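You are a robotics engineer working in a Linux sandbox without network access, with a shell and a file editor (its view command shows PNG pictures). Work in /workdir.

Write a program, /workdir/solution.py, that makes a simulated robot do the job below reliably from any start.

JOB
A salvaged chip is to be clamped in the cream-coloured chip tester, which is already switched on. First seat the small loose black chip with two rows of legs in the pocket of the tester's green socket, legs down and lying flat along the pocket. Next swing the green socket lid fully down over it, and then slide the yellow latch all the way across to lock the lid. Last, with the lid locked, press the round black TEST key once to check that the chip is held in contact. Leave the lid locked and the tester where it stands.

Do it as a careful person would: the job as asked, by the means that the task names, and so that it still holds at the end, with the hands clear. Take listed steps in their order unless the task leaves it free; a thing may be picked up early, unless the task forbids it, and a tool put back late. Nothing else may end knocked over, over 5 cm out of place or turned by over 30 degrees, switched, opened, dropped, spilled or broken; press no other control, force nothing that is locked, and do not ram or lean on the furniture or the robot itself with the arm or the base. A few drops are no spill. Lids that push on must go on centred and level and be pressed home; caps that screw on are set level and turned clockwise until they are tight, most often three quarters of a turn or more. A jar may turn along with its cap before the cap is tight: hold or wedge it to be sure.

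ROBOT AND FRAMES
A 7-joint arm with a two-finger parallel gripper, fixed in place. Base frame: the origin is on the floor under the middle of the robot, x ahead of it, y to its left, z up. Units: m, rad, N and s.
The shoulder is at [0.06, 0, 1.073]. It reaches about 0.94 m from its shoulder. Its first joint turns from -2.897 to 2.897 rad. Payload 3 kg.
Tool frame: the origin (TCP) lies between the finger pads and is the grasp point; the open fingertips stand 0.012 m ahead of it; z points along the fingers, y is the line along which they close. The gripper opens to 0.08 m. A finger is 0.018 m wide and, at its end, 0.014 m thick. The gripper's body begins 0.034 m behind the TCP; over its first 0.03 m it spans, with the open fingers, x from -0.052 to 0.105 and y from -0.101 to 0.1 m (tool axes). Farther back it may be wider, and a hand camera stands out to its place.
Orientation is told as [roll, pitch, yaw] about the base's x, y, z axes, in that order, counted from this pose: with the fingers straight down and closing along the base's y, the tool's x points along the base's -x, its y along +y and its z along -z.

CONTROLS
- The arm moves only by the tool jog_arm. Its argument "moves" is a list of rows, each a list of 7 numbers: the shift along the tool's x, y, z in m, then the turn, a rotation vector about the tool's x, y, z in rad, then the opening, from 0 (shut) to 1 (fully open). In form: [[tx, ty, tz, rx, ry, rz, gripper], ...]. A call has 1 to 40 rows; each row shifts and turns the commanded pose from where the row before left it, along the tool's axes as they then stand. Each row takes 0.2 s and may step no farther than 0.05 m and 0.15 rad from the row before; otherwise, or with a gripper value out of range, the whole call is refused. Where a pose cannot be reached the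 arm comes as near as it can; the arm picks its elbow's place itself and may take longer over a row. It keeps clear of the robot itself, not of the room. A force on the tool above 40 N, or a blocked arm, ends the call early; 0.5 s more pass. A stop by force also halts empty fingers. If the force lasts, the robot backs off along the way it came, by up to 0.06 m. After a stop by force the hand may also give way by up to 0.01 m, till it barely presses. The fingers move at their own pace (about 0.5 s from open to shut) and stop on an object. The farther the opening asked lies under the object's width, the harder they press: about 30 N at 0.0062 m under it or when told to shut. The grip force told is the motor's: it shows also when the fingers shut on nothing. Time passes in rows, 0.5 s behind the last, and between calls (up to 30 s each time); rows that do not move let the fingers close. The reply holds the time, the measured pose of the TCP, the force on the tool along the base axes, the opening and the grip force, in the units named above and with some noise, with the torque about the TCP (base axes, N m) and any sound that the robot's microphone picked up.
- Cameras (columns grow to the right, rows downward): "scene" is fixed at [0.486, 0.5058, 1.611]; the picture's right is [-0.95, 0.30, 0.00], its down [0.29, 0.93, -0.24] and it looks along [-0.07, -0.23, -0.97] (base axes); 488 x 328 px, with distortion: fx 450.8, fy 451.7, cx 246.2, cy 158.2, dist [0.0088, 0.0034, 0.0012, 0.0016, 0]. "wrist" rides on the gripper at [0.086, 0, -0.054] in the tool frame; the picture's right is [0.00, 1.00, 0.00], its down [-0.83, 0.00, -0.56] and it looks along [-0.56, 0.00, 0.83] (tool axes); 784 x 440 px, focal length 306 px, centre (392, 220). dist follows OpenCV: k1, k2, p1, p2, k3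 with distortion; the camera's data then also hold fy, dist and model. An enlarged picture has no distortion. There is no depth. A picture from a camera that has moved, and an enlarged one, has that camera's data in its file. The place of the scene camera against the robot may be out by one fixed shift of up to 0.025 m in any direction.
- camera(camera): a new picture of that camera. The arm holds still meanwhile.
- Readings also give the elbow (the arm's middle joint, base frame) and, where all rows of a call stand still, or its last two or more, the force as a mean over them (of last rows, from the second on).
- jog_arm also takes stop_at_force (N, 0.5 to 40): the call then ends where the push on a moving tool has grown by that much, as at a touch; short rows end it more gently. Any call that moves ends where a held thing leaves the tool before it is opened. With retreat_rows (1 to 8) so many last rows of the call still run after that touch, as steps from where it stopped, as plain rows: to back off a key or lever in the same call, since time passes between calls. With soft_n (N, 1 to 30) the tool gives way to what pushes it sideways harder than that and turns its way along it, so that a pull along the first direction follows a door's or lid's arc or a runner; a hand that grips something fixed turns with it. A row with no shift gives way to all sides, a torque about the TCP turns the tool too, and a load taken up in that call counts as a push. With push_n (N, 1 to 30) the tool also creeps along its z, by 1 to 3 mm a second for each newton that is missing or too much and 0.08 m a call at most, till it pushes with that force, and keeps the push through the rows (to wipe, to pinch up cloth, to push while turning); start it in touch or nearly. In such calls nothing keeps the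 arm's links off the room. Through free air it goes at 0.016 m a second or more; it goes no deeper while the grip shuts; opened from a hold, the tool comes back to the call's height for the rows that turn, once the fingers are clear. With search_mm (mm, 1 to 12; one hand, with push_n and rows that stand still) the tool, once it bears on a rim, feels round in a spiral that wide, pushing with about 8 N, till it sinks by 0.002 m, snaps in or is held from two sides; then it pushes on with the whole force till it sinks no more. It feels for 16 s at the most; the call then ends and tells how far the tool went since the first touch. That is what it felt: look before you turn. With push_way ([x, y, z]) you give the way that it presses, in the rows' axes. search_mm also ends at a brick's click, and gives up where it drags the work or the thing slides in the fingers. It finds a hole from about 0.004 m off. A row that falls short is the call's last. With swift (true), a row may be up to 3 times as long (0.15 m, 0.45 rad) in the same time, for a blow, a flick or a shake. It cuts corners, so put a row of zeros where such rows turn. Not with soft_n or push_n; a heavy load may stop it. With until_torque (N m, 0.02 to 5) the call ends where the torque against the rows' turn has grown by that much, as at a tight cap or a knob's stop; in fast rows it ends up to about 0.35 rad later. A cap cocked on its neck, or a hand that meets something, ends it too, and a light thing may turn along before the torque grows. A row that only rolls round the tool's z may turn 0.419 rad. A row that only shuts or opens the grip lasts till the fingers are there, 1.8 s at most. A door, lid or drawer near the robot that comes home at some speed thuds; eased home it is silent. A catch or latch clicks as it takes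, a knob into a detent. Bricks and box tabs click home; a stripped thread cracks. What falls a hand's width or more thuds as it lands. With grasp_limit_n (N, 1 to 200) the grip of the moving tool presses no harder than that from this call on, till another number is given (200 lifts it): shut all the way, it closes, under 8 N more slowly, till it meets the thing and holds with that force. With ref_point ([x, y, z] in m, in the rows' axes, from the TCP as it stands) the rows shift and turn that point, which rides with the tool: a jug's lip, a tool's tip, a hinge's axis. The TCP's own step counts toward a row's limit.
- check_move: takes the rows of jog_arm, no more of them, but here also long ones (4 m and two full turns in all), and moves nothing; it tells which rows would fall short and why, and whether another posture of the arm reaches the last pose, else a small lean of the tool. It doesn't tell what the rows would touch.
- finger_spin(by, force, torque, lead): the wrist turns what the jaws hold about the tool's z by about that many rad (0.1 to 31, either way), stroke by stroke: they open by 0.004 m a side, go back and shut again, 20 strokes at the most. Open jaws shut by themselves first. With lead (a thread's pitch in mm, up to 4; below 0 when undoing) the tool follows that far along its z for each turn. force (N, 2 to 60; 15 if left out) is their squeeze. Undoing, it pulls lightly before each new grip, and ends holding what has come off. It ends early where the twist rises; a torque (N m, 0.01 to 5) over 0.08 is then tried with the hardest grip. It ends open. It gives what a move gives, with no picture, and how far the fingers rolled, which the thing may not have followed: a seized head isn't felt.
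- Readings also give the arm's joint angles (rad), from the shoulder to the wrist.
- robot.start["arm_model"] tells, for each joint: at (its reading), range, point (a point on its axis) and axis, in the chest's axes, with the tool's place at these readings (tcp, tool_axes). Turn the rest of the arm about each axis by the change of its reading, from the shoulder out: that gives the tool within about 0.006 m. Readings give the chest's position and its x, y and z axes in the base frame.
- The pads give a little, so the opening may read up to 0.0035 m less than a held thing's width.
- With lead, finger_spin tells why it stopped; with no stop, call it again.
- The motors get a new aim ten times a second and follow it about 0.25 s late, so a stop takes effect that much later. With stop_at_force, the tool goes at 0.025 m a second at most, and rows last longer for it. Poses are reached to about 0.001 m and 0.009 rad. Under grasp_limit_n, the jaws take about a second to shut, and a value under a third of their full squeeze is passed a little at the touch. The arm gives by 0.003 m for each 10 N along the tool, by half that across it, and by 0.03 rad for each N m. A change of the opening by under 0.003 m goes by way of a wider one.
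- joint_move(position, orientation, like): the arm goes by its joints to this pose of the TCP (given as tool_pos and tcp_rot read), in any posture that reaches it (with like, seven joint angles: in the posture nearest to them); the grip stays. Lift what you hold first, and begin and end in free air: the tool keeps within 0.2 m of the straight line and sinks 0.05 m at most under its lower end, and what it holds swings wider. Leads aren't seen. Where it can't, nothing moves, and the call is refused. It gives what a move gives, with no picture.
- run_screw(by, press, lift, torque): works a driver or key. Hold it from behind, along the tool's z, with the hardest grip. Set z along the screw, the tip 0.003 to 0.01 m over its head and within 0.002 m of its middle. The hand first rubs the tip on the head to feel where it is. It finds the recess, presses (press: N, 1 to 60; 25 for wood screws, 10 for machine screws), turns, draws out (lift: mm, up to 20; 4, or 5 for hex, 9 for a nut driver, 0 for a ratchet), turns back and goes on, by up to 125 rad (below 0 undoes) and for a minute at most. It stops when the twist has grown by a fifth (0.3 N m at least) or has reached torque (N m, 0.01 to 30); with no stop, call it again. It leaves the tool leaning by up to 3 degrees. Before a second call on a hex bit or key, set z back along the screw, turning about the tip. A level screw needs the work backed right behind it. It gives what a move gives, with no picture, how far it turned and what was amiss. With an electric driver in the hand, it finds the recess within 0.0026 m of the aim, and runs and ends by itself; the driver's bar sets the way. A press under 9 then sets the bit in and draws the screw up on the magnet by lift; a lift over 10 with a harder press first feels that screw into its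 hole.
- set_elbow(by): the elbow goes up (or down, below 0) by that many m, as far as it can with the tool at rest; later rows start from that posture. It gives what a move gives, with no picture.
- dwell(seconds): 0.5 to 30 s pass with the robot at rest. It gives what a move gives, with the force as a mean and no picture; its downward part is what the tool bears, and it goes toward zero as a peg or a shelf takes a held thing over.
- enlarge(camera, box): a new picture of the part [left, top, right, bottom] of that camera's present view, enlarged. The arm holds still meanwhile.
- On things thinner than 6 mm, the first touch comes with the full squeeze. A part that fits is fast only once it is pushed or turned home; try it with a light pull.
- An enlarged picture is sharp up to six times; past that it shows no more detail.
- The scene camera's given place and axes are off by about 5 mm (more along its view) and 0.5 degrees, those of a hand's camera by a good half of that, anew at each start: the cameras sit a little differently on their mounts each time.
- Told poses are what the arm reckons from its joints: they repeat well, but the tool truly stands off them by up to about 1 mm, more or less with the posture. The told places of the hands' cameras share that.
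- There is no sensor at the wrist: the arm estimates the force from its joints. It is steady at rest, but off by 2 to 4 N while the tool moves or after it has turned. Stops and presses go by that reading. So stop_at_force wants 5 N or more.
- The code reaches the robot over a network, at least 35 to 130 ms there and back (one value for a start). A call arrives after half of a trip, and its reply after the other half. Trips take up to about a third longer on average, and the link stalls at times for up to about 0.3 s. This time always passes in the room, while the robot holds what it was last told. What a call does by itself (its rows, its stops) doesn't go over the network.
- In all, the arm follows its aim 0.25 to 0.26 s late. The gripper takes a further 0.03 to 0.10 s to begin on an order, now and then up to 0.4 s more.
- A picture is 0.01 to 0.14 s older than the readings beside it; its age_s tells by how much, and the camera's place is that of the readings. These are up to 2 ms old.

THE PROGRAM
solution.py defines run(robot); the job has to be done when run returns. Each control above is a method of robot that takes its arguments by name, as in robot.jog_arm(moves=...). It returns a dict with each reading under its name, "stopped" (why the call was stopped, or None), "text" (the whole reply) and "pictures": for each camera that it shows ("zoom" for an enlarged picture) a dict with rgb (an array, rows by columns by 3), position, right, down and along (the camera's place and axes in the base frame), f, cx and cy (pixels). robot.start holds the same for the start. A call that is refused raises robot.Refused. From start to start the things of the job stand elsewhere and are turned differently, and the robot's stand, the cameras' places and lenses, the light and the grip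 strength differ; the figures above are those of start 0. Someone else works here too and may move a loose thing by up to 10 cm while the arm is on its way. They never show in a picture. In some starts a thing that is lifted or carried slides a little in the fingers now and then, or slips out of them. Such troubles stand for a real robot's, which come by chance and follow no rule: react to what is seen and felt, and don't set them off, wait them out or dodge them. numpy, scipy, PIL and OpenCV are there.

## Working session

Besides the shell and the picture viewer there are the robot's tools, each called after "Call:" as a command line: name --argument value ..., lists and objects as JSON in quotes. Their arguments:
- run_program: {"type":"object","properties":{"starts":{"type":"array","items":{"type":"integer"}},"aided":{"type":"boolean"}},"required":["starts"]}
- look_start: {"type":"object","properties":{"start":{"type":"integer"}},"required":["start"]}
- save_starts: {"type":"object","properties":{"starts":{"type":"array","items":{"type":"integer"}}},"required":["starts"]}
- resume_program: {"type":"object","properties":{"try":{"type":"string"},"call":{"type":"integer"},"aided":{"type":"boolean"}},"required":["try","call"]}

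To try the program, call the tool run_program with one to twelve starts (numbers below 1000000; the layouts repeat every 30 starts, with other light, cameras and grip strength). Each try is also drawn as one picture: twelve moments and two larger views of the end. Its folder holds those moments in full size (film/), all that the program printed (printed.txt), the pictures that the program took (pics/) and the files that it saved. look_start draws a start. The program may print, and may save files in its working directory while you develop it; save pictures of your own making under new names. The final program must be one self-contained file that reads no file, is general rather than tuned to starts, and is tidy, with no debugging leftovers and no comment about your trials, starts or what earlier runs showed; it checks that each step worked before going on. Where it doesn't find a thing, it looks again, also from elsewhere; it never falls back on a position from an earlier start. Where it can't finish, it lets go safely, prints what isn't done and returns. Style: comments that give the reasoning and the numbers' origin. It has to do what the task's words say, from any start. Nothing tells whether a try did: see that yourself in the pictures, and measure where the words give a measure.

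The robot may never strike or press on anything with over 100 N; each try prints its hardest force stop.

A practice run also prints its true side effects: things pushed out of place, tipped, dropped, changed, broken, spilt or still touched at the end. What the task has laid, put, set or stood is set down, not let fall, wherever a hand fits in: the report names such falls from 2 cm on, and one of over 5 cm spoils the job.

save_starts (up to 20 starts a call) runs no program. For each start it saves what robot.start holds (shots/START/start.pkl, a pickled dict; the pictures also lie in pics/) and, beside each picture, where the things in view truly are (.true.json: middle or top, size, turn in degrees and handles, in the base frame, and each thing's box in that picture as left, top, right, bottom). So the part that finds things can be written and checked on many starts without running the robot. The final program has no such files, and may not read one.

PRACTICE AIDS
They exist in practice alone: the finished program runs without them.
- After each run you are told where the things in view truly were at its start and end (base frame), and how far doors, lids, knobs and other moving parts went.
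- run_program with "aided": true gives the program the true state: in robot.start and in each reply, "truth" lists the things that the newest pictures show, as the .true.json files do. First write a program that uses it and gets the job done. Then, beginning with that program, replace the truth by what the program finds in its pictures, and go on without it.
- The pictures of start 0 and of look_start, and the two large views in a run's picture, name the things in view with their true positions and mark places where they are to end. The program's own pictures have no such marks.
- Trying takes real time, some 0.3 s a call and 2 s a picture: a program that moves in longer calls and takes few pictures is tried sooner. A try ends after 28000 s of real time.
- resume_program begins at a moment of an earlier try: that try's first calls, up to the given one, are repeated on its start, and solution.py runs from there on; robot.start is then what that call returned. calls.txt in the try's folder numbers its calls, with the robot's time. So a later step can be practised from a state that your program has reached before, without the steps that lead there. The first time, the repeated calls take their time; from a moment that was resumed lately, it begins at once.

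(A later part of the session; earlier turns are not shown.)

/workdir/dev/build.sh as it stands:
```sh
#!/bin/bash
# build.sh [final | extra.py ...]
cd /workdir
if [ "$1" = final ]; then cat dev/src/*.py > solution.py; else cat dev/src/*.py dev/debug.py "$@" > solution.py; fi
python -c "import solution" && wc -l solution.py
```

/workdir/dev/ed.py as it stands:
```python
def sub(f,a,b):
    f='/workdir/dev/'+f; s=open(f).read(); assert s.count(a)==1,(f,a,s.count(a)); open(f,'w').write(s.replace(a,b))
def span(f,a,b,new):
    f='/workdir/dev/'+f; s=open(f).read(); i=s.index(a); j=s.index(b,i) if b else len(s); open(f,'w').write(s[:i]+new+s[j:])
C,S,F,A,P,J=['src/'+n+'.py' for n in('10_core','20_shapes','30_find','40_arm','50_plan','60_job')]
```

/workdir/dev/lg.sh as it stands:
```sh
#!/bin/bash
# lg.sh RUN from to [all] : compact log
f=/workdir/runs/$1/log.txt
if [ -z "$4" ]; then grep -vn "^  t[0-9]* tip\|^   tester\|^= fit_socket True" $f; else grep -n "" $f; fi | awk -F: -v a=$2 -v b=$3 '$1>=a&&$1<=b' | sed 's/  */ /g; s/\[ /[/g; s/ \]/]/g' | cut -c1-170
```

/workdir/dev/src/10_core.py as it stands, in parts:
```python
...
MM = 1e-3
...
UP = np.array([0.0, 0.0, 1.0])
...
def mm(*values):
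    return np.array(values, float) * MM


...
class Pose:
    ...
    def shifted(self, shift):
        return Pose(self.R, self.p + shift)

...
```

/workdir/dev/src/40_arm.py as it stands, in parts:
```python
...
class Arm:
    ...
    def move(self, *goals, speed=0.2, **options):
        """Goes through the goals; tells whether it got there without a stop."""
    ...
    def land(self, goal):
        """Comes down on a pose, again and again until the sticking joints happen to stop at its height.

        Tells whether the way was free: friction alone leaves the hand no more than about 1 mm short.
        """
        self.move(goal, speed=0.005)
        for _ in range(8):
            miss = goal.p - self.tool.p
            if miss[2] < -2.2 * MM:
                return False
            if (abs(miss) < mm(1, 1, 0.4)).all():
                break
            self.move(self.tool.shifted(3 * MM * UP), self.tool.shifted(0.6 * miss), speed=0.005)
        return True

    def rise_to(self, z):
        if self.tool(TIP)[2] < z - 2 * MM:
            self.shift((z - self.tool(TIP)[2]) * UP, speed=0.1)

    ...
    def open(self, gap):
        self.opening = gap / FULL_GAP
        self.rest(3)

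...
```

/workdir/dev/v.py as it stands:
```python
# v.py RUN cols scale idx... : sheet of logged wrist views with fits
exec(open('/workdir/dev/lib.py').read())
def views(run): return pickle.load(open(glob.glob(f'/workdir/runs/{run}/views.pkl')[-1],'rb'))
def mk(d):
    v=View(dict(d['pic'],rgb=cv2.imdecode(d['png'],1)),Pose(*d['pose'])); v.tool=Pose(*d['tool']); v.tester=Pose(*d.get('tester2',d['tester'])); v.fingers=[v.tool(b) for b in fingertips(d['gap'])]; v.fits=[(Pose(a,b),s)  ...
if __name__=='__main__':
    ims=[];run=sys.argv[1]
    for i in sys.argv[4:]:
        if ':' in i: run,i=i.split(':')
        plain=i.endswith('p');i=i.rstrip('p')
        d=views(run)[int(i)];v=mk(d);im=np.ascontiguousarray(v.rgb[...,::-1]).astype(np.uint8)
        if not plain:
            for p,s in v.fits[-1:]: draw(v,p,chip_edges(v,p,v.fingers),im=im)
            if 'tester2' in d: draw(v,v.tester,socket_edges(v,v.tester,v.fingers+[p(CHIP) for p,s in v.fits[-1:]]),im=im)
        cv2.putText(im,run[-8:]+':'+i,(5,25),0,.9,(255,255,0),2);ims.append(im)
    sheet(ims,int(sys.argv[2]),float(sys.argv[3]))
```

Call:
run_program --starts '[25,20,14,2,16,17]'

```text
start 25: the program ran to its end; ended at 47 s after 34 calls; force stops 0; side effects: none; picture: runs/016_start25/film.png
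truly, at the start (base frame, m): logic chip middle [0.611, 0.709, 0.743], turned -68.0 degrees; test socket top [0.595, 0.35, 0.774], turned -90.0 degrees; test socket lid middle [0.617, 0.35, 0.806], turned to 100.0 degrees (shut 0.0, open 100.0); test socket latch middle [0.576, 0.383, 0.785], slid to 0.0 (shut 0.007, open 0.0); test key middle [0.538, 0.315, 0.776], slid to -0.0 (shut 0.0, open 0.002); chip tester switch middle [0.535, 0.375, 0.779], slid to 0.01 (shut 0.0, open 0.01)
truly, at the end (base frame, m): logic chip middle [0.621, 0.783, 0.743], turned -70.0 degrees; test socket top [0.595, 0.35, 0.774], turned -90.0 degrees; test socket lid middle [0.617, 0.35, 0.806], turned to 100.0 degrees (shut 0.0, open 100.0); test socket latch middle [0.576, 0.383, 0.785], slid to 0.0 (shut 0.007, open 0.0); test key middle [0.538, 0.315, 0.776], slid to -0.0 (shut 0.0, open 0.002); chip tester switch middle [0.535, 0.375, 0.779], slid to 0.01 (shut 0.0, open 0.01); spare circuit board middle [0.74, 0.645, 0.761], turned -90.0 degrees; chip tester middle [0.59, 0.35, 0.763], turned -90.0 degrees; green pump nozzle middle [0.729, 0.732, 0.75], turned -3.0 degrees; solder dispenser middle [0.661, 0.795, 0.746], turned -90.0 degrees; yellow pocket screwdriver middle [0.697, 0.784, 0.746], turned 2.0 degrees; green desoldering pump middle [0.734, 0.822, 0.75], turned -3.0 degrees; green pump release button middle [0.735, 0.836, 0.761], slid to -0.0 (shut 0.0, open 0.002); perfboard middle [0.874, 0.55, 0.741], turned -90.0 degrees; green pump plunger middle [0.738, 0.885, 0.753], slid to -0.0 (shut 0.0, open 0.026); red soldering iron middle [0.88, 0.728, 0.801], turned 0.0 degrees
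truly, parts that move: test socket lid turns from 0 (shut) to 100 (open) degrees: 100 at the start, 100 to 100 on the way, 100 at the end; test socket latch slides from 7 (shut) to 0 (open) mm: 0 at the start, 0 to 0 on the way, 0 at the end; test key slides from 0 (shut) to 2 (open) mm: -0 at the start, -0 to -0 on the way, -0 at the end; chip tester switch slides from 0 (shut) to 10 (open) mm: 10 at the start, 10 to 10 on the way, 10 at the end; hot plate dial turns from 0 (shut) to 180 (open) degrees: 0 at the start, 0 to 0 on the way, 0 at the end; fume fan switch slides from 0 (shut) to 10 (open) mm: 0 at the start, 0 to 0 on the way, 0 at the end; supply trimmer turns from 0 (shut) to 240 (open) degrees: 120 at the start, 120 to 120 on the way, 120 at the end; green pump plunger slides from 0 (shut) to 26 (open) mm: -0 at the start, -0 to -0 on the way, -0 at the end
Done: find the tester.
Once more: the chip no longer lies where it did.
Stopped: the hand cannot get at the chip. Not done: seat the chip, shut the lid, lock the latch, check the contact with TEST.

start 20: the program ran to its end; ended at 221 s after 147 calls; force stops 0; side effects: none; picture: runs/016_start20/film.png
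truly, at the start (base frame, m): logic chip middle [0.602, 0.678, 0.743], turned 172.0 degrees; test socket top [0.645, 0.3, 0.774], turned -90.0 degrees; test socket lid middle [0.667, 0.3, 0.806], turned to 100.0 degrees (shut 0.0, open 100.0); test socket latch middle [0.626, 0.333, 0.785], slid to 0.0 (shut 0.007, open 0.0); test key middle [0.588, 0.265, 0.776], slid to -0.0 (shut 0.0, open 0.002)
truly, at the end (base frame, m): test socket top [0.645, 0.299, 0.774], turned -90.0 degrees; test socket lid middle [0.638, 0.299, 0.783], turned to -0.0 degrees (shut 0.0, open 100.0); test socket latch middle [0.626, 0.325, 0.785], slid to 0.007 (shut 0.007, open 0.0); test key middle [0.588, 0.264, 0.776], slid to -0.0 (shut 0.0, open 0.002); supply trimmer middle [0.646, 0.255, 0.777], turned to 120.0 degrees (shut 0.0, open 240.0); chip tester switch middle [0.585, 0.324, 0.779], slid to 0.01 (shut 0.0, open 0.01); chip tester middle [0.64, 0.299, 0.763], turned -90.0 degrees; hot plate dial middle [0.907, 0.2, 0.771], turned to 0.0 degrees (shut 0.0, open 180.0); spare circuit board middle [0.79, 0.595, 0.761], turned -90.0 degrees; dusty filter middle [0.978, 0.47, 0.848], turned -90.0 degrees; fume fan switch middle [0.955, 0.44, 0.759], slid to 0.0 (shut 0.0, open 0.01); perfboard middle [0.924, 0.5, 0.741], turned -90.0 degrees; hot plate middle [0.98, 0.24, 0.781], turned -90.0 degrees; fume fan middle [1.0, 0.47, 0.821], turned -90.0 degrees; green pump nozzle middle [0.779, 0.682, 0.75], turned -3.0 degrees; hot plate cord middle [1.061, 0.352, 0.75]
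truly, parts that move: test socket lid turns from 0 (shut) to 100 (open) degrees: 100 at the start, -0 to 100 on the way, -0 at the end; test socket latch slides from 7 (shut) to 0 (open) mm: 0 at the start, 0 to 7 on the way, 7 at the end; test key slides from 0 (shut) to 2 (open) mm: -0 at the start, -0 to -0 on the way, -0 at the end; chip tester switch slides from 0 (shut) to 10 (open) mm: 10 at the start, 10 to 10 on the way, 10 at the end; hot plate dial turns from 0 (shut) to 180 (open) degrees: 0 at the start, 0 to 0 on the way, 0 at the end; fume fan switch slides from 0 (shut) to 10 (open) mm: 0 at the start, 0 to 0 on the way, 0 at the end; supply trimmer turns from 0 (shut) to 240 (open) degrees: 120 at the start, 120 to 120 on the way, 120 at the end; green pump plunger slides from 0 (shut) to 26 (open) mm: -0 at the start, -0 to -0 on the way, -0 at the end
Done: find the tester.
Once more: the chip no longer lies where it did.
Done: seat the chip.
Done: shut the lid.
Done: lock the latch.
Done: check the contact with TEST.

start 14: the program ran to its end; ended at 222 s after 143 calls; force stops 0; side effects: none; picture: runs/016_start14/film.png
truly, at the start (base frame, m): logic chip middle [0.145, 0.865, 0.743], turned 116.0 degrees; test socket top [0.208, 0.633, 0.774], turned -45.0 degrees; test socket lid middle [0.224, 0.649, 0.806], turned to 100.0 degrees (shut 0.0, open 100.0); test socket latch middle [0.172, 0.643, 0.785], slid to 0.0 (shut 0.007, open 0.0); test key middle [0.193, 0.568, 0.776], slid to -0.0 (shut 0.0, open 0.002); supply trimmer middle [0.24, 0.603, 0.777], turned to 120.0 degrees (shut 0.0, open 240.0); chip tester switch middle [0.148, 0.608, 0.779], slid to 0.01 (shut 0.0, open 0.01); chip tester middle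 [0.205, 0.629, 0.763], turned -45.0 degrees; black test lead middle [0.549, 0.504, 0.747]
truly, at the end (base frame, m): test socket top [0.208, 0.633, 0.774], turned -45.0 degrees; test socket lid middle [0.203, 0.628, 0.783], turned to -0.0 degrees (shut 0.0, open 100.0); test socket latch middle [0.176, 0.638, 0.785], slid to 0.007 (shut 0.007, open 0.0); test key middle [0.193, 0.568, 0.776], slid to -0.0 (shut 0.0, open 0.002); supply trimmer middle [0.24, 0.603, 0.777], turned to 120.0 degrees (shut 0.0, open 240.0); chip tester switch middle [0.148, 0.608, 0.779], slid to 0.01 (shut 0.0, open 0.01); chip tester middle [0.205, 0.629, 0.763], turned -45.0 degrees; hot plate dial middle [0.464, 0.747, 0.771], turned to 0.0 degrees (shut 0.0, open 180.0); small blue board middle [0.36, 0.876, 0.742], turned -39.0 degrees; spare circuit board middle [0.103, 0.946, 0.761], turned -45.0 degrees; dusty filter middle [0.323, 0.988, 0.848], turned -45.0 degrees; fume fan switch middle [0.328, 0.951, 0.759], slid to 0.0 (shut 0.0, open 0.01); perfboard middle [0.264, 0.972, 0.741], turned -45.0 degrees; hot plate middle [0.488, 0.828, 0.781], turned -45.0 degrees; fume fan middle [0.339, 1.004, 0.821], turned -45.0 degrees; green pump nozzle middle [0.033, 0.998, 0.75], turned 42.0 degrees
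truly, parts that move: test socket lid turns from 0 (shut) to 100 (open) degrees: 100 at the start, 0 to 100 on the way, -0 at the end; test socket latch slides from 7 (shut) to 0 (open) mm: 0 at the start, 0 to 7 on the way, 7 at the end; test key slides from 0 (shut) to 2 (open) mm: -0 at the start, -0 to -0 on the way, -0 at the end; supply trimmer turns from 0 (shut) to 240 (open) degrees: 120 at the start, 120 to 120 on the way, 120 at the end; chip tester switch slides from 0 (shut) to 10 (open) mm: 10 at the start, 10 to 10 on the way, 10 at the end; hot plate dial turns from 0 (shut) to 180 (open) degrees: 0 at the start, 0 to 0 on the way, 0 at the end; fume fan switch slides from 0 (shut) to 10 (open) mm: 0 at the start, 0 to 0 on the way, 0 at the end
Done: find the tester.
Once more: the hand met something beside the chip.
Done: seat the chip.
Done: shut the lid.
Done: lock the latch.
Done: check the contact with TEST.

start 2: the program ran to its end; ended at 175 s after 121 calls; force stops 0; side effects: none; picture: runs/016_start2/film.png
truly, at the start (base frame, m): logic chip middle [0.779, 0.474, 0.743], turned 146.0 degrees; test socket top [0.645, 0.4, 0.774], turned -90.0 degrees; test socket lid middle [0.667, 0.4, 0.806], turned to 100.0 degrees (shut 0.0, open 100.0); test socket latch middle [0.626, 0.433, 0.785], slid to 0.0 (shut 0.007, open 0.0); test key middle [0.588, 0.365, 0.776], slid to -0.0 (shut 0.0, open 0.002); chip tester switch middle [0.585, 0.425, 0.779], slid to 0.01 (shut 0.0, open 0.01); chip tester middle [0.64, 0.4, 0.763], turned -90.0 degrees
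truly, at the end (base frame, m): test socket top [0.645, 0.399, 0.774], turned -90.0 degrees; test socket lid middle [0.638, 0.399, 0.783], turned to -0.0 degrees (shut 0.0, open 100.0); test socket latch middle [0.626, 0.425, 0.785], slid to 0.007 (shut 0.007, open 0.0); test key middle [0.588, 0.364, 0.776], slid to -0.0 (shut 0.0, open 0.002); supply trimmer middle [0.646, 0.355, 0.777], turned to 120.0 degrees (shut 0.0, open 240.0); chip tester switch middle [0.585, 0.424, 0.779], slid to 0.01 (shut 0.0, open 0.01); chip tester middle [0.64, 0.399, 0.763], turned -90.0 degrees; hot plate dial middle [0.906, 0.3, 0.771], turned to 0.0 degrees (shut 0.0, open 180.0); small blue board middle [0.924, 0.465, 0.742], turned -84.0 degrees; spare circuit board middle [0.79, 0.695, 0.761], turned -90.0 degrees; dusty filter middle [0.978, 0.57, 0.848], turned -90.0 degrees; fume fan switch middle [0.955, 0.54, 0.759], slid to 0.0 (shut 0.0, open 0.01); hot plate middle [0.98, 0.34, 0.781], turned -90.0 degrees; perfboard middle [0.924, 0.6, 0.741], turned -90.0 degrees; fume fan middle [1.0, 0.57, 0.821], turned -90.0 degrees; green pump nozzle middle [0.779, 0.782, 0.75], turned -3.0 degrees
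truly, parts that move: test socket lid turns from 0 (shut) to 100 (open) degrees: 100 at the start, -0 to 100 on the way, -0 at the end; test socket latch slides from 7 (shut) to 0 (open) mm: 0 at the start, 0 to 7 on the way, 7 at the end; test key slides from 0 (shut) to 2 (open) mm: -0 at the start, -0 to -0 on the way, -0 at the end; chip tester switch slides from 0 (shut) to 10 (open) mm: 10 at the start, 10 to 10 on the way, 10 at the end; hot plate dial turns from 0 (shut) to 180 (open) degrees: 0 at the start, 0 to 0 on the way, 0 at the end; fume fan switch slides from 0 (shut) to 10 (open) mm: 0 at the start, 0 to 0 on the way, 0 at the end; supply trimmer turns from 0 (shut) to 240 (open) degrees: 120 at the start, 120 to 120 on the way, 120 at the end; multimeter dial turns from 0 (shut) to 120 (open) degrees: 0 at the start, 0 to 0 on the way, 0 at the end
Done: find the tester.
Done: seat the chip.
Done: shut the lid.
Done: lock the latch.
Done: check the contact with TEST.

start 16: the program ran to its end; ended at 198 s after 142 calls; force stops 0; side effects: none; picture: runs/016_start16/film.png
truly, at the start (base frame, m): logic chip middle [0.88, 0.094, 0.743], turned 39.0 degrees; test socket top [0.598, -0.173, 0.774], turned -135.0 degrees; test socket lid middle [0.613, -0.189, 0.806], turned to 100.0 degrees (shut 0.0, open 100.0); test socket latch middle [0.607, -0.136, 0.785], slid to 0.0 (shut 0.007, open 0.0); test key middle [0.532, -0.158, 0.776], slid to -0.0 (shut 0.0, open 0.002); chip tester switch middle [0.573, -0.113, 0.779], slid to 0.01 (shut 0.0, open 0.01); supply trimmer middle [0.567, -0.205, 0.777], turned to 120.0 degrees (shut 0.0, open 240.0); chip tester middle [0.594, -0.17, 0.763], turned -135.0 degrees
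truly, at the end (base frame, m): test socket top [0.597, -0.173, 0.774], turned -135.0 degrees; test socket lid middle [0.592, -0.168, 0.783], turned to -0.0 degrees (shut 0.0, open 100.0); test socket latch middle [0.602, -0.141, 0.785], slid to 0.007 (shut 0.007, open 0.0); test key middle [0.532, -0.158, 0.776], slid to -0.0 (shut 0.0, open 0.002); supply trimmer middle [0.567, -0.205, 0.777], turned to 120.0 degrees (shut 0.0, open 240.0); chip tester switch middle [0.573, -0.113, 0.779], slid to 0.01 (shut 0.0, open 0.01); chip tester middle [0.594, -0.17, 0.763], turned -135.0 degrees; hot plate dial middle [0.712, -0.429, 0.771], turned to 0.0 degrees (shut 0.0, open 180.0); small blue board middle [0.841, -0.324, 0.742], turned -129.0 degrees; spare circuit board middle [0.909, -0.067, 0.761], turned -135.0 degrees; dusty filter middle [0.953, -0.288, 0.848], turned -135.0 degrees; fume fan switch middle [0.916, -0.293, 0.759], slid to 0.0 (shut 0.0, open 0.01); hot plate middle [0.792, -0.452, 0.781], turned -135.0 degrees; perfboard middle [0.936, -0.229, 0.741], turned -135.0 degrees; fume fan middle [0.969, -0.304, 0.821], turned -135.0 degrees; green pump nozzle middle [0.963, 0.002, 0.75], turned -48.0 degrees
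truly, parts that move: test socket lid turns from 0 (shut) to 100 (open) degrees: 100 at the start, -0 to 100 on the way, -0 at the end; test socket latch slides from 7 (shut) to 0 (open) mm: 0 at the start, 0 to 7 on the way, 7 at the end; test key slides from 0 (shut) to 2 (open) mm: -0 at the start, -0 to -0 on the way, -0 at the end; chip tester switch slides from 0 (shut) to 10 (open) mm: 10 at the start, 10 to 10 on the way, 10 at the end; supply trimmer turns from 0 (shut) to 240 (open) degrees: 120 at the start, 120 to 120 on the way, 120 at the end; hot plate dial turns from 0 (shut) to 180 (open) degrees: 0 at the start, 0 to 0 on the way, 0 at the end; fume fan switch slides from 0 (shut) to 10 (open) mm: 0 at the start, 0 to 0 on the way, 0 at the end; green pump plunger slides from 0 (shut) to 26 (open) mm: -0 at the start, -0 to -0 on the way, -0 at the end
Done: find the tester.
Once more: the chip no longer lies where it did.
Done: seat the chip.
Done: shut the lid.
Done: lock the latch.
Done: check the contact with TEST.

start 17: the program ran to its end; ended at 172 s after 118 calls; force stops 0; side effects: none; picture: runs/016_start17/film.png
truly, at the start (base frame, m): logic chip middle [0.882, -0.117, 0.743], turned -152.0 degrees; test socket top [0.668, -0.103, 0.774], turned -135.0 degrees; test socket lid middle [0.684, -0.118, 0.806], turned to 100.0 degrees (shut 0.0, open 100.0); test socket latch middle [0.678, -0.066, 0.785], slid to 0.0 (shut 0.007, open 0.0); test key middle [0.603, -0.087, 0.776], slid to -0.0 (shut 0.0, open 0.002); black test lead middle [0.539, -0.443, 0.747]; red test lead middle [0.479, -0.504, 0.747]; used perfboard middle [0.346, -0.559, 0.741], turned -135.0 degrees
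truly, at the end (base frame, m): test socket top [0.668, -0.103, 0.774], turned -135.0 degrees; test socket lid middle [0.663, -0.097, 0.783], turned to -0.0 degrees (shut 0.0, open 100.0); test socket latch middle [0.673, -0.071, 0.785], slid to 0.007 (shut 0.007, open 0.0); test key middle [0.603, -0.087, 0.776], slid to -0.0 (shut 0.0, open 0.002); supply trimmer middle [0.638, -0.135, 0.777], turned to 120.0 degrees (shut 0.0, open 240.0); chip tester switch middle [0.643, -0.043, 0.779], slid to 0.01 (shut 0.0, open 0.01); chip tester middle [0.664, -0.099, 0.763], turned -135.0 degrees; hot plate dial middle [0.782, -0.358, 0.771], turned to 0.0 degrees (shut 0.0, open 180.0); small blue board middle [0.911, -0.254, 0.742], turned -129.0 degrees; spare circuit board middle [0.979, 0.003, 0.761], turned -135.0 degrees; dusty filter middle [1.024, -0.217, 0.848], turned -135.0 degrees; fume fan switch middle [0.986, -0.223, 0.759], slid to 0.0 (shut 0.0, open 0.01); perfboard middle [1.007, -0.158, 0.741], turned -135.0 degrees; hot plate middle [0.863, -0.382, 0.781], turned -135.0 degrees; fume fan middle [1.039, -0.233, 0.821], turned -135.0 degrees; green pump nozzle middle [1.033, 0.073, 0.75], turned -48.0 degrees
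truly, parts that move: test socket lid turns from 0 (shut) to 100 (open) degrees: 100 at the start, -0 to 100 on the way, -0 at the end; test socket latch slides from 7 (shut) to 0 (open) mm: 0 at the start, 0 to 7 on the way, 7 at the end; test key slides from 0 (shut) to 2 (open) mm: -0 at the start, -0 to -0 on the way, -0 at the end; chip tester switch slides from 0 (shut) to 10 (open) mm: 10 at the start, 10 to 10 on the way, 10 at the end; hot plate dial turns from 0 (shut) to 180 (open) degrees: 0 at the start, 0 to 0 on the way, 0 at the end; fume fan switch slides from 0 (shut) to 10 (open) mm: 0 at the start, 0 to 0 on the way, 0 at the end; supply trimmer turns from 0 (shut) to 240 (open) degrees: 120 at the start, 120 to 120 on the way, 120 at the end
Done: find the tester.
Done: seat the chip.
Done: shut the lid.
Done: lock the latch.
Done: check the contact with TEST.
```

```bash
cd /workdir
dev/lg.sh 016_start25 28 42 a; echo; dev/lg.sh 016_start14 28 85 a | grep -v VIEW; python dev/v.py 016_start14 2 0.62 2p 4p
```

```text
28:= look_for_chip [-358.71 15.52 -34. 0. 0. 21.71]
29:> pick
30:GRIP (Grip ends=True seat=False tilt=45 tip=[26.77 3.54 5.8] cost=9.6, 14.75) [-358.71 15.52 -34. 0. 0. 21.71] 0.7178
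31: t28 tip [-334.9 29.2 145.9] tilt 44.7 w 80.0 F [-4.5 -0.1 -4.2] 
32: t29 tip [-335. 29.1 82.] tilt 45.2 w 80.0 F [-3.8 0.8 -3.9] 
33: t30 tip [-335. 29.3 81.2] tilt 45.1 w 80.0 F [-3.8 1.1 -4.4] 
34: t33 tip [-334.8 29.2 16.8] tilt 45.1 w 80.0 F [1.7 -2.1 -0.6] 
35: t34 tip [-335.2 28.7 16.9] tilt 45.1 w 80.0 F [1.1 -1.7 -0.7] 
36:VIEW 4
37:= fit_chip ([-358.71 15.52 -34. 0. 0. 21.71], 0)
38:PRINT Once more: the chip no longer lies where it did.
39:> look_for_chip
40: t36 tip [-334.9 28.6 146.1] tilt 45.1 w 80.0 F [0.9 -1.1 -0.1] 
41: t42 tip [-234.5 -79.5 146.] tilt 10.3 w 80.0 F [1.7 -2. 1.5] 
42: t42 tip [-236.6 -80.1 146.3] tilt 9.9 w 80.0 F [1.7 -1.9 1.9] 

28:= look_for_chip [-208.59 119.8 -34. 0. 0. 160.93]
29:> pick
30:GRIP (Grip ends=True seat=False tilt=45 tip=[1.77 -3.06 5.8] cost=9.6, 13.57) [-208.59 119.8 -34. 0. 0. 160.93] 0.7029
31: t26 tip [-209.5 122.8 146.5] tilt 44.9 w 80.0 F [-0.7 2.3 -1.] 
32: t28 tip [-209.4 123.7 82.5] tilt 45.0 w 80.0 F [-1.8 2.3 -0.1] 
33: t29 tip [-209.4 123.5 82.1] tilt 45.0 w 27.6 F [-2. 1.8 -0.1] 
34: t32 tip [-209.3 124.2 16.3] tilt 44.9 w 27.6 F [-0.4 1.1 -2.1] 
35: t33 tip [-209.3 124.2 16.6] tilt 44.9 w 27.6 F [-0.7 0.9 -1.8] 
37:= fit_chip ([-208.94 118.48 -34.45 0.08 -0.01 161.01], 1)
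38: t36 tip [-209.3 121.5 -19.] tilt 44.9 w 27.6 F [-0.2 -0.6 1.7] 
39: t37 tip [-209.3 121.5 -19.3] tilt 44.9 w 27.6 F [-1.3 -0.4 1.7] 
41:= fit_chip ([-208.94 118.31 -34.33 0.13 -0.02 161.07], 1)
42: t38 tip [-209.8 121.7 -20.6] tilt 44.9 w 27.6 F [1.3 0. 1.6] stopped in row 2: the force on the tool changed by as much as was aske 
43:PRINT Once more: the hand met something beside the chip.
44:> look_for_chip
45: t40 tip [-210.3 120.8 145.8] tilt 44.9 w 27.6 F [1.4 1.1 -0.3] 
46: t46 tip [-129. 23. 145.1] tilt 10.0 w 27.6 F [0.2 -2. 1.1] 
47: t46 tip [-128.7 22.2 146.8] tilt 10.0 w 27.6 F [-0.4 -1.6 -0.3] 
48: t48 tip [-128.6 22.3 146.9] tilt 9.9 w 80.0 F [0.7 -1.4 -0.6] 
49: t49 tip [-128.6 22.3 146.9] tilt 9.9 w 80.0 F [1.1 -1.6 -0.6] 
51: t51 tip [-128.6 22.3 146.9] tilt 9.9 w 80.0 F [1. -0.9 -0.6] 
53:= fit_chip ([-209.72 121.22 -36. 0.01 0.06 160.96], 0.9339)
54:= look_for_chip [-208.72 120.03 -34. 0. 0. 160.96]
55:> pick
56:GRIP (Grip ends=False seat=False tilt=25 tip=[-1.82 0.49 3.95] cost=10.3, 15.13) [-208.72 120.03 -34. 0. 0. 160.96] 0.7187
57: t58 tip [-207.5 119. 145.8] tilt 25.2 w 80.0 F [3. -1.6 0.6] 
58: t59 tip [-206.4 118.7 80.8] tilt 25.0 w 80.0 F [2.5 -1. 1.2] 
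59: t60 tip [-206.4 118.6 80.2] tilt 24.9 w 22.6 F [2.9 -1.2 1.2] 
60: t64 tip [-207.4 118.2 14.7] tilt 24.9 w 22.6 F [-1.1 1.6 -0.3] 
61: t64 tip [-207.5 118.2 14.9] tilt 24.9 w 22.6 F [-2. 0.6 -1.] 
63:= fit_chip ([-208.34 118.8 -34.26 0.07 0.05 160.93], 1)
64: t67 tip [-207.3 117.8 -21.] tilt 24.6 w 22.6 F [-0.3 -0.3 1.3] 
65: t68 tip [-207.1 117.9 -21.] tilt 24.6 w 22.6 F [-0.5 -0.6 1.4] 
67:= fit_chip ([-208.12 118.32 -35.3 0.05 0.01 160.97], 1)
68: t69 tip [-206.5 117.7 -29.4] tilt 25.0 w 22.6 F [0.1 1.2 -0.8] 
69: t70 tip [-206.5 117.4 -29.9] tilt 25.2 w 22.4 F [1.3 1.7 2.] 
70: t73 tip [-205.7 117.1 -30.1] tilt 25.1 w 22.4 F [1.2 -4.2 4.1] 
71: t75 tip [-206.3 117.5 -30.2] tilt 25.1 w 22.4 F [2. -3.6 3.] 
72: t77 tip [-206.7 117.6 -30.2] tilt 25.3 w 22.4 F [1.2 -0.6 5.1] 
73: t79 tip [-207.3 117.7 -30.] tilt 25.2 w 22.4 F [-0.1 -2.3 7.1] 
74: t81 tip [-207.3 117.5 -30.] tilt 25.3 w 22.4 F [-0.6 -3.1 9.7] 
75: t84 tip [-207.3 117.5 -30.] tilt 25.3 w 22.4 F [-0.4 -2.7 9.2] 
76: t86 tip [-207.3 117.5 -29.9] tilt 25.6 w 22.4 F [-0.6 1.9 8.8] 
77: t88 tip [-207.2 117.4 -29.9] tilt 25.6 w 22.2 F [-0.1 -1. 12.1] 
78: t92 tip [-206.1 118.3 -30.] tilt 25.6 w 6.6 F [0.5 1.3 9.8] 
79:> set_down
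80:= free_spot [-154.47 30.85 -34. 0. 0. 160.97]
81:> carry
82: t93 tip [-205.3 115.8 8.1] tilt 25.1 w 6.6 F [0.5 0.2 -1.4] chip [-206.71 116.7 2.84 0.39 0.45 161.07]
83: t94 tip [-205.3 116.7 15.4] tilt 25.1 w 6.6 F [-0.3 0.9 -1.5] chip [-206.65 117.6 10.14 0.44 0.44 161.09]
84: t95 tip [-205.2 115.9 16.7] tilt 25.1 w 6.6 F [1. 1.6 -0.1] chip [-206.56 116.84 11.44 0.39 0.45 161.07]
85: t97 tip [-152.9 29.5 15.7] tilt 0.3 w 6.6 F [0.1 0.2 -0.8] chip [-152.26 29.1 10.21 7.05 24.41 162.58]
```

View /workdir/dev/m.png

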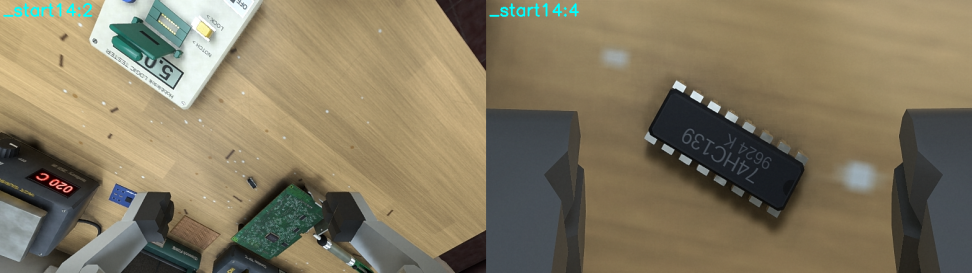

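```bash
cd /workdir && cat > /tmp/e.py <<'EOF'
exec(open('/workdir/dev/ed.py').read())
span(A,'        self.move(goal, speed=0.005)\n        for _ in range(8):','    def rise_to','''        self.move(goal, speed=0.005)
        lowered = 0.0
        for _ in range(8):
            miss = goal.p - self.tool.p
            lowered -= 0.6 * miss[2]
            # Where 2 mm more do not help, the fingertips already stand on something.
            if (abs(miss) < mm(1, 1, 0.4)).all() or lowered > 2 * MM or miss[2] < -2.2 * MM:
                break
            self.move(self.tool.shifted(3 * MM * UP), self.tool.shifted(0.6 * miss), speed=0.005)
        return miss[2] > -2.2 * MM

''')
EOF
python /tmp/e.py && dev/build.sh
```

```text
1351 solution.py
```

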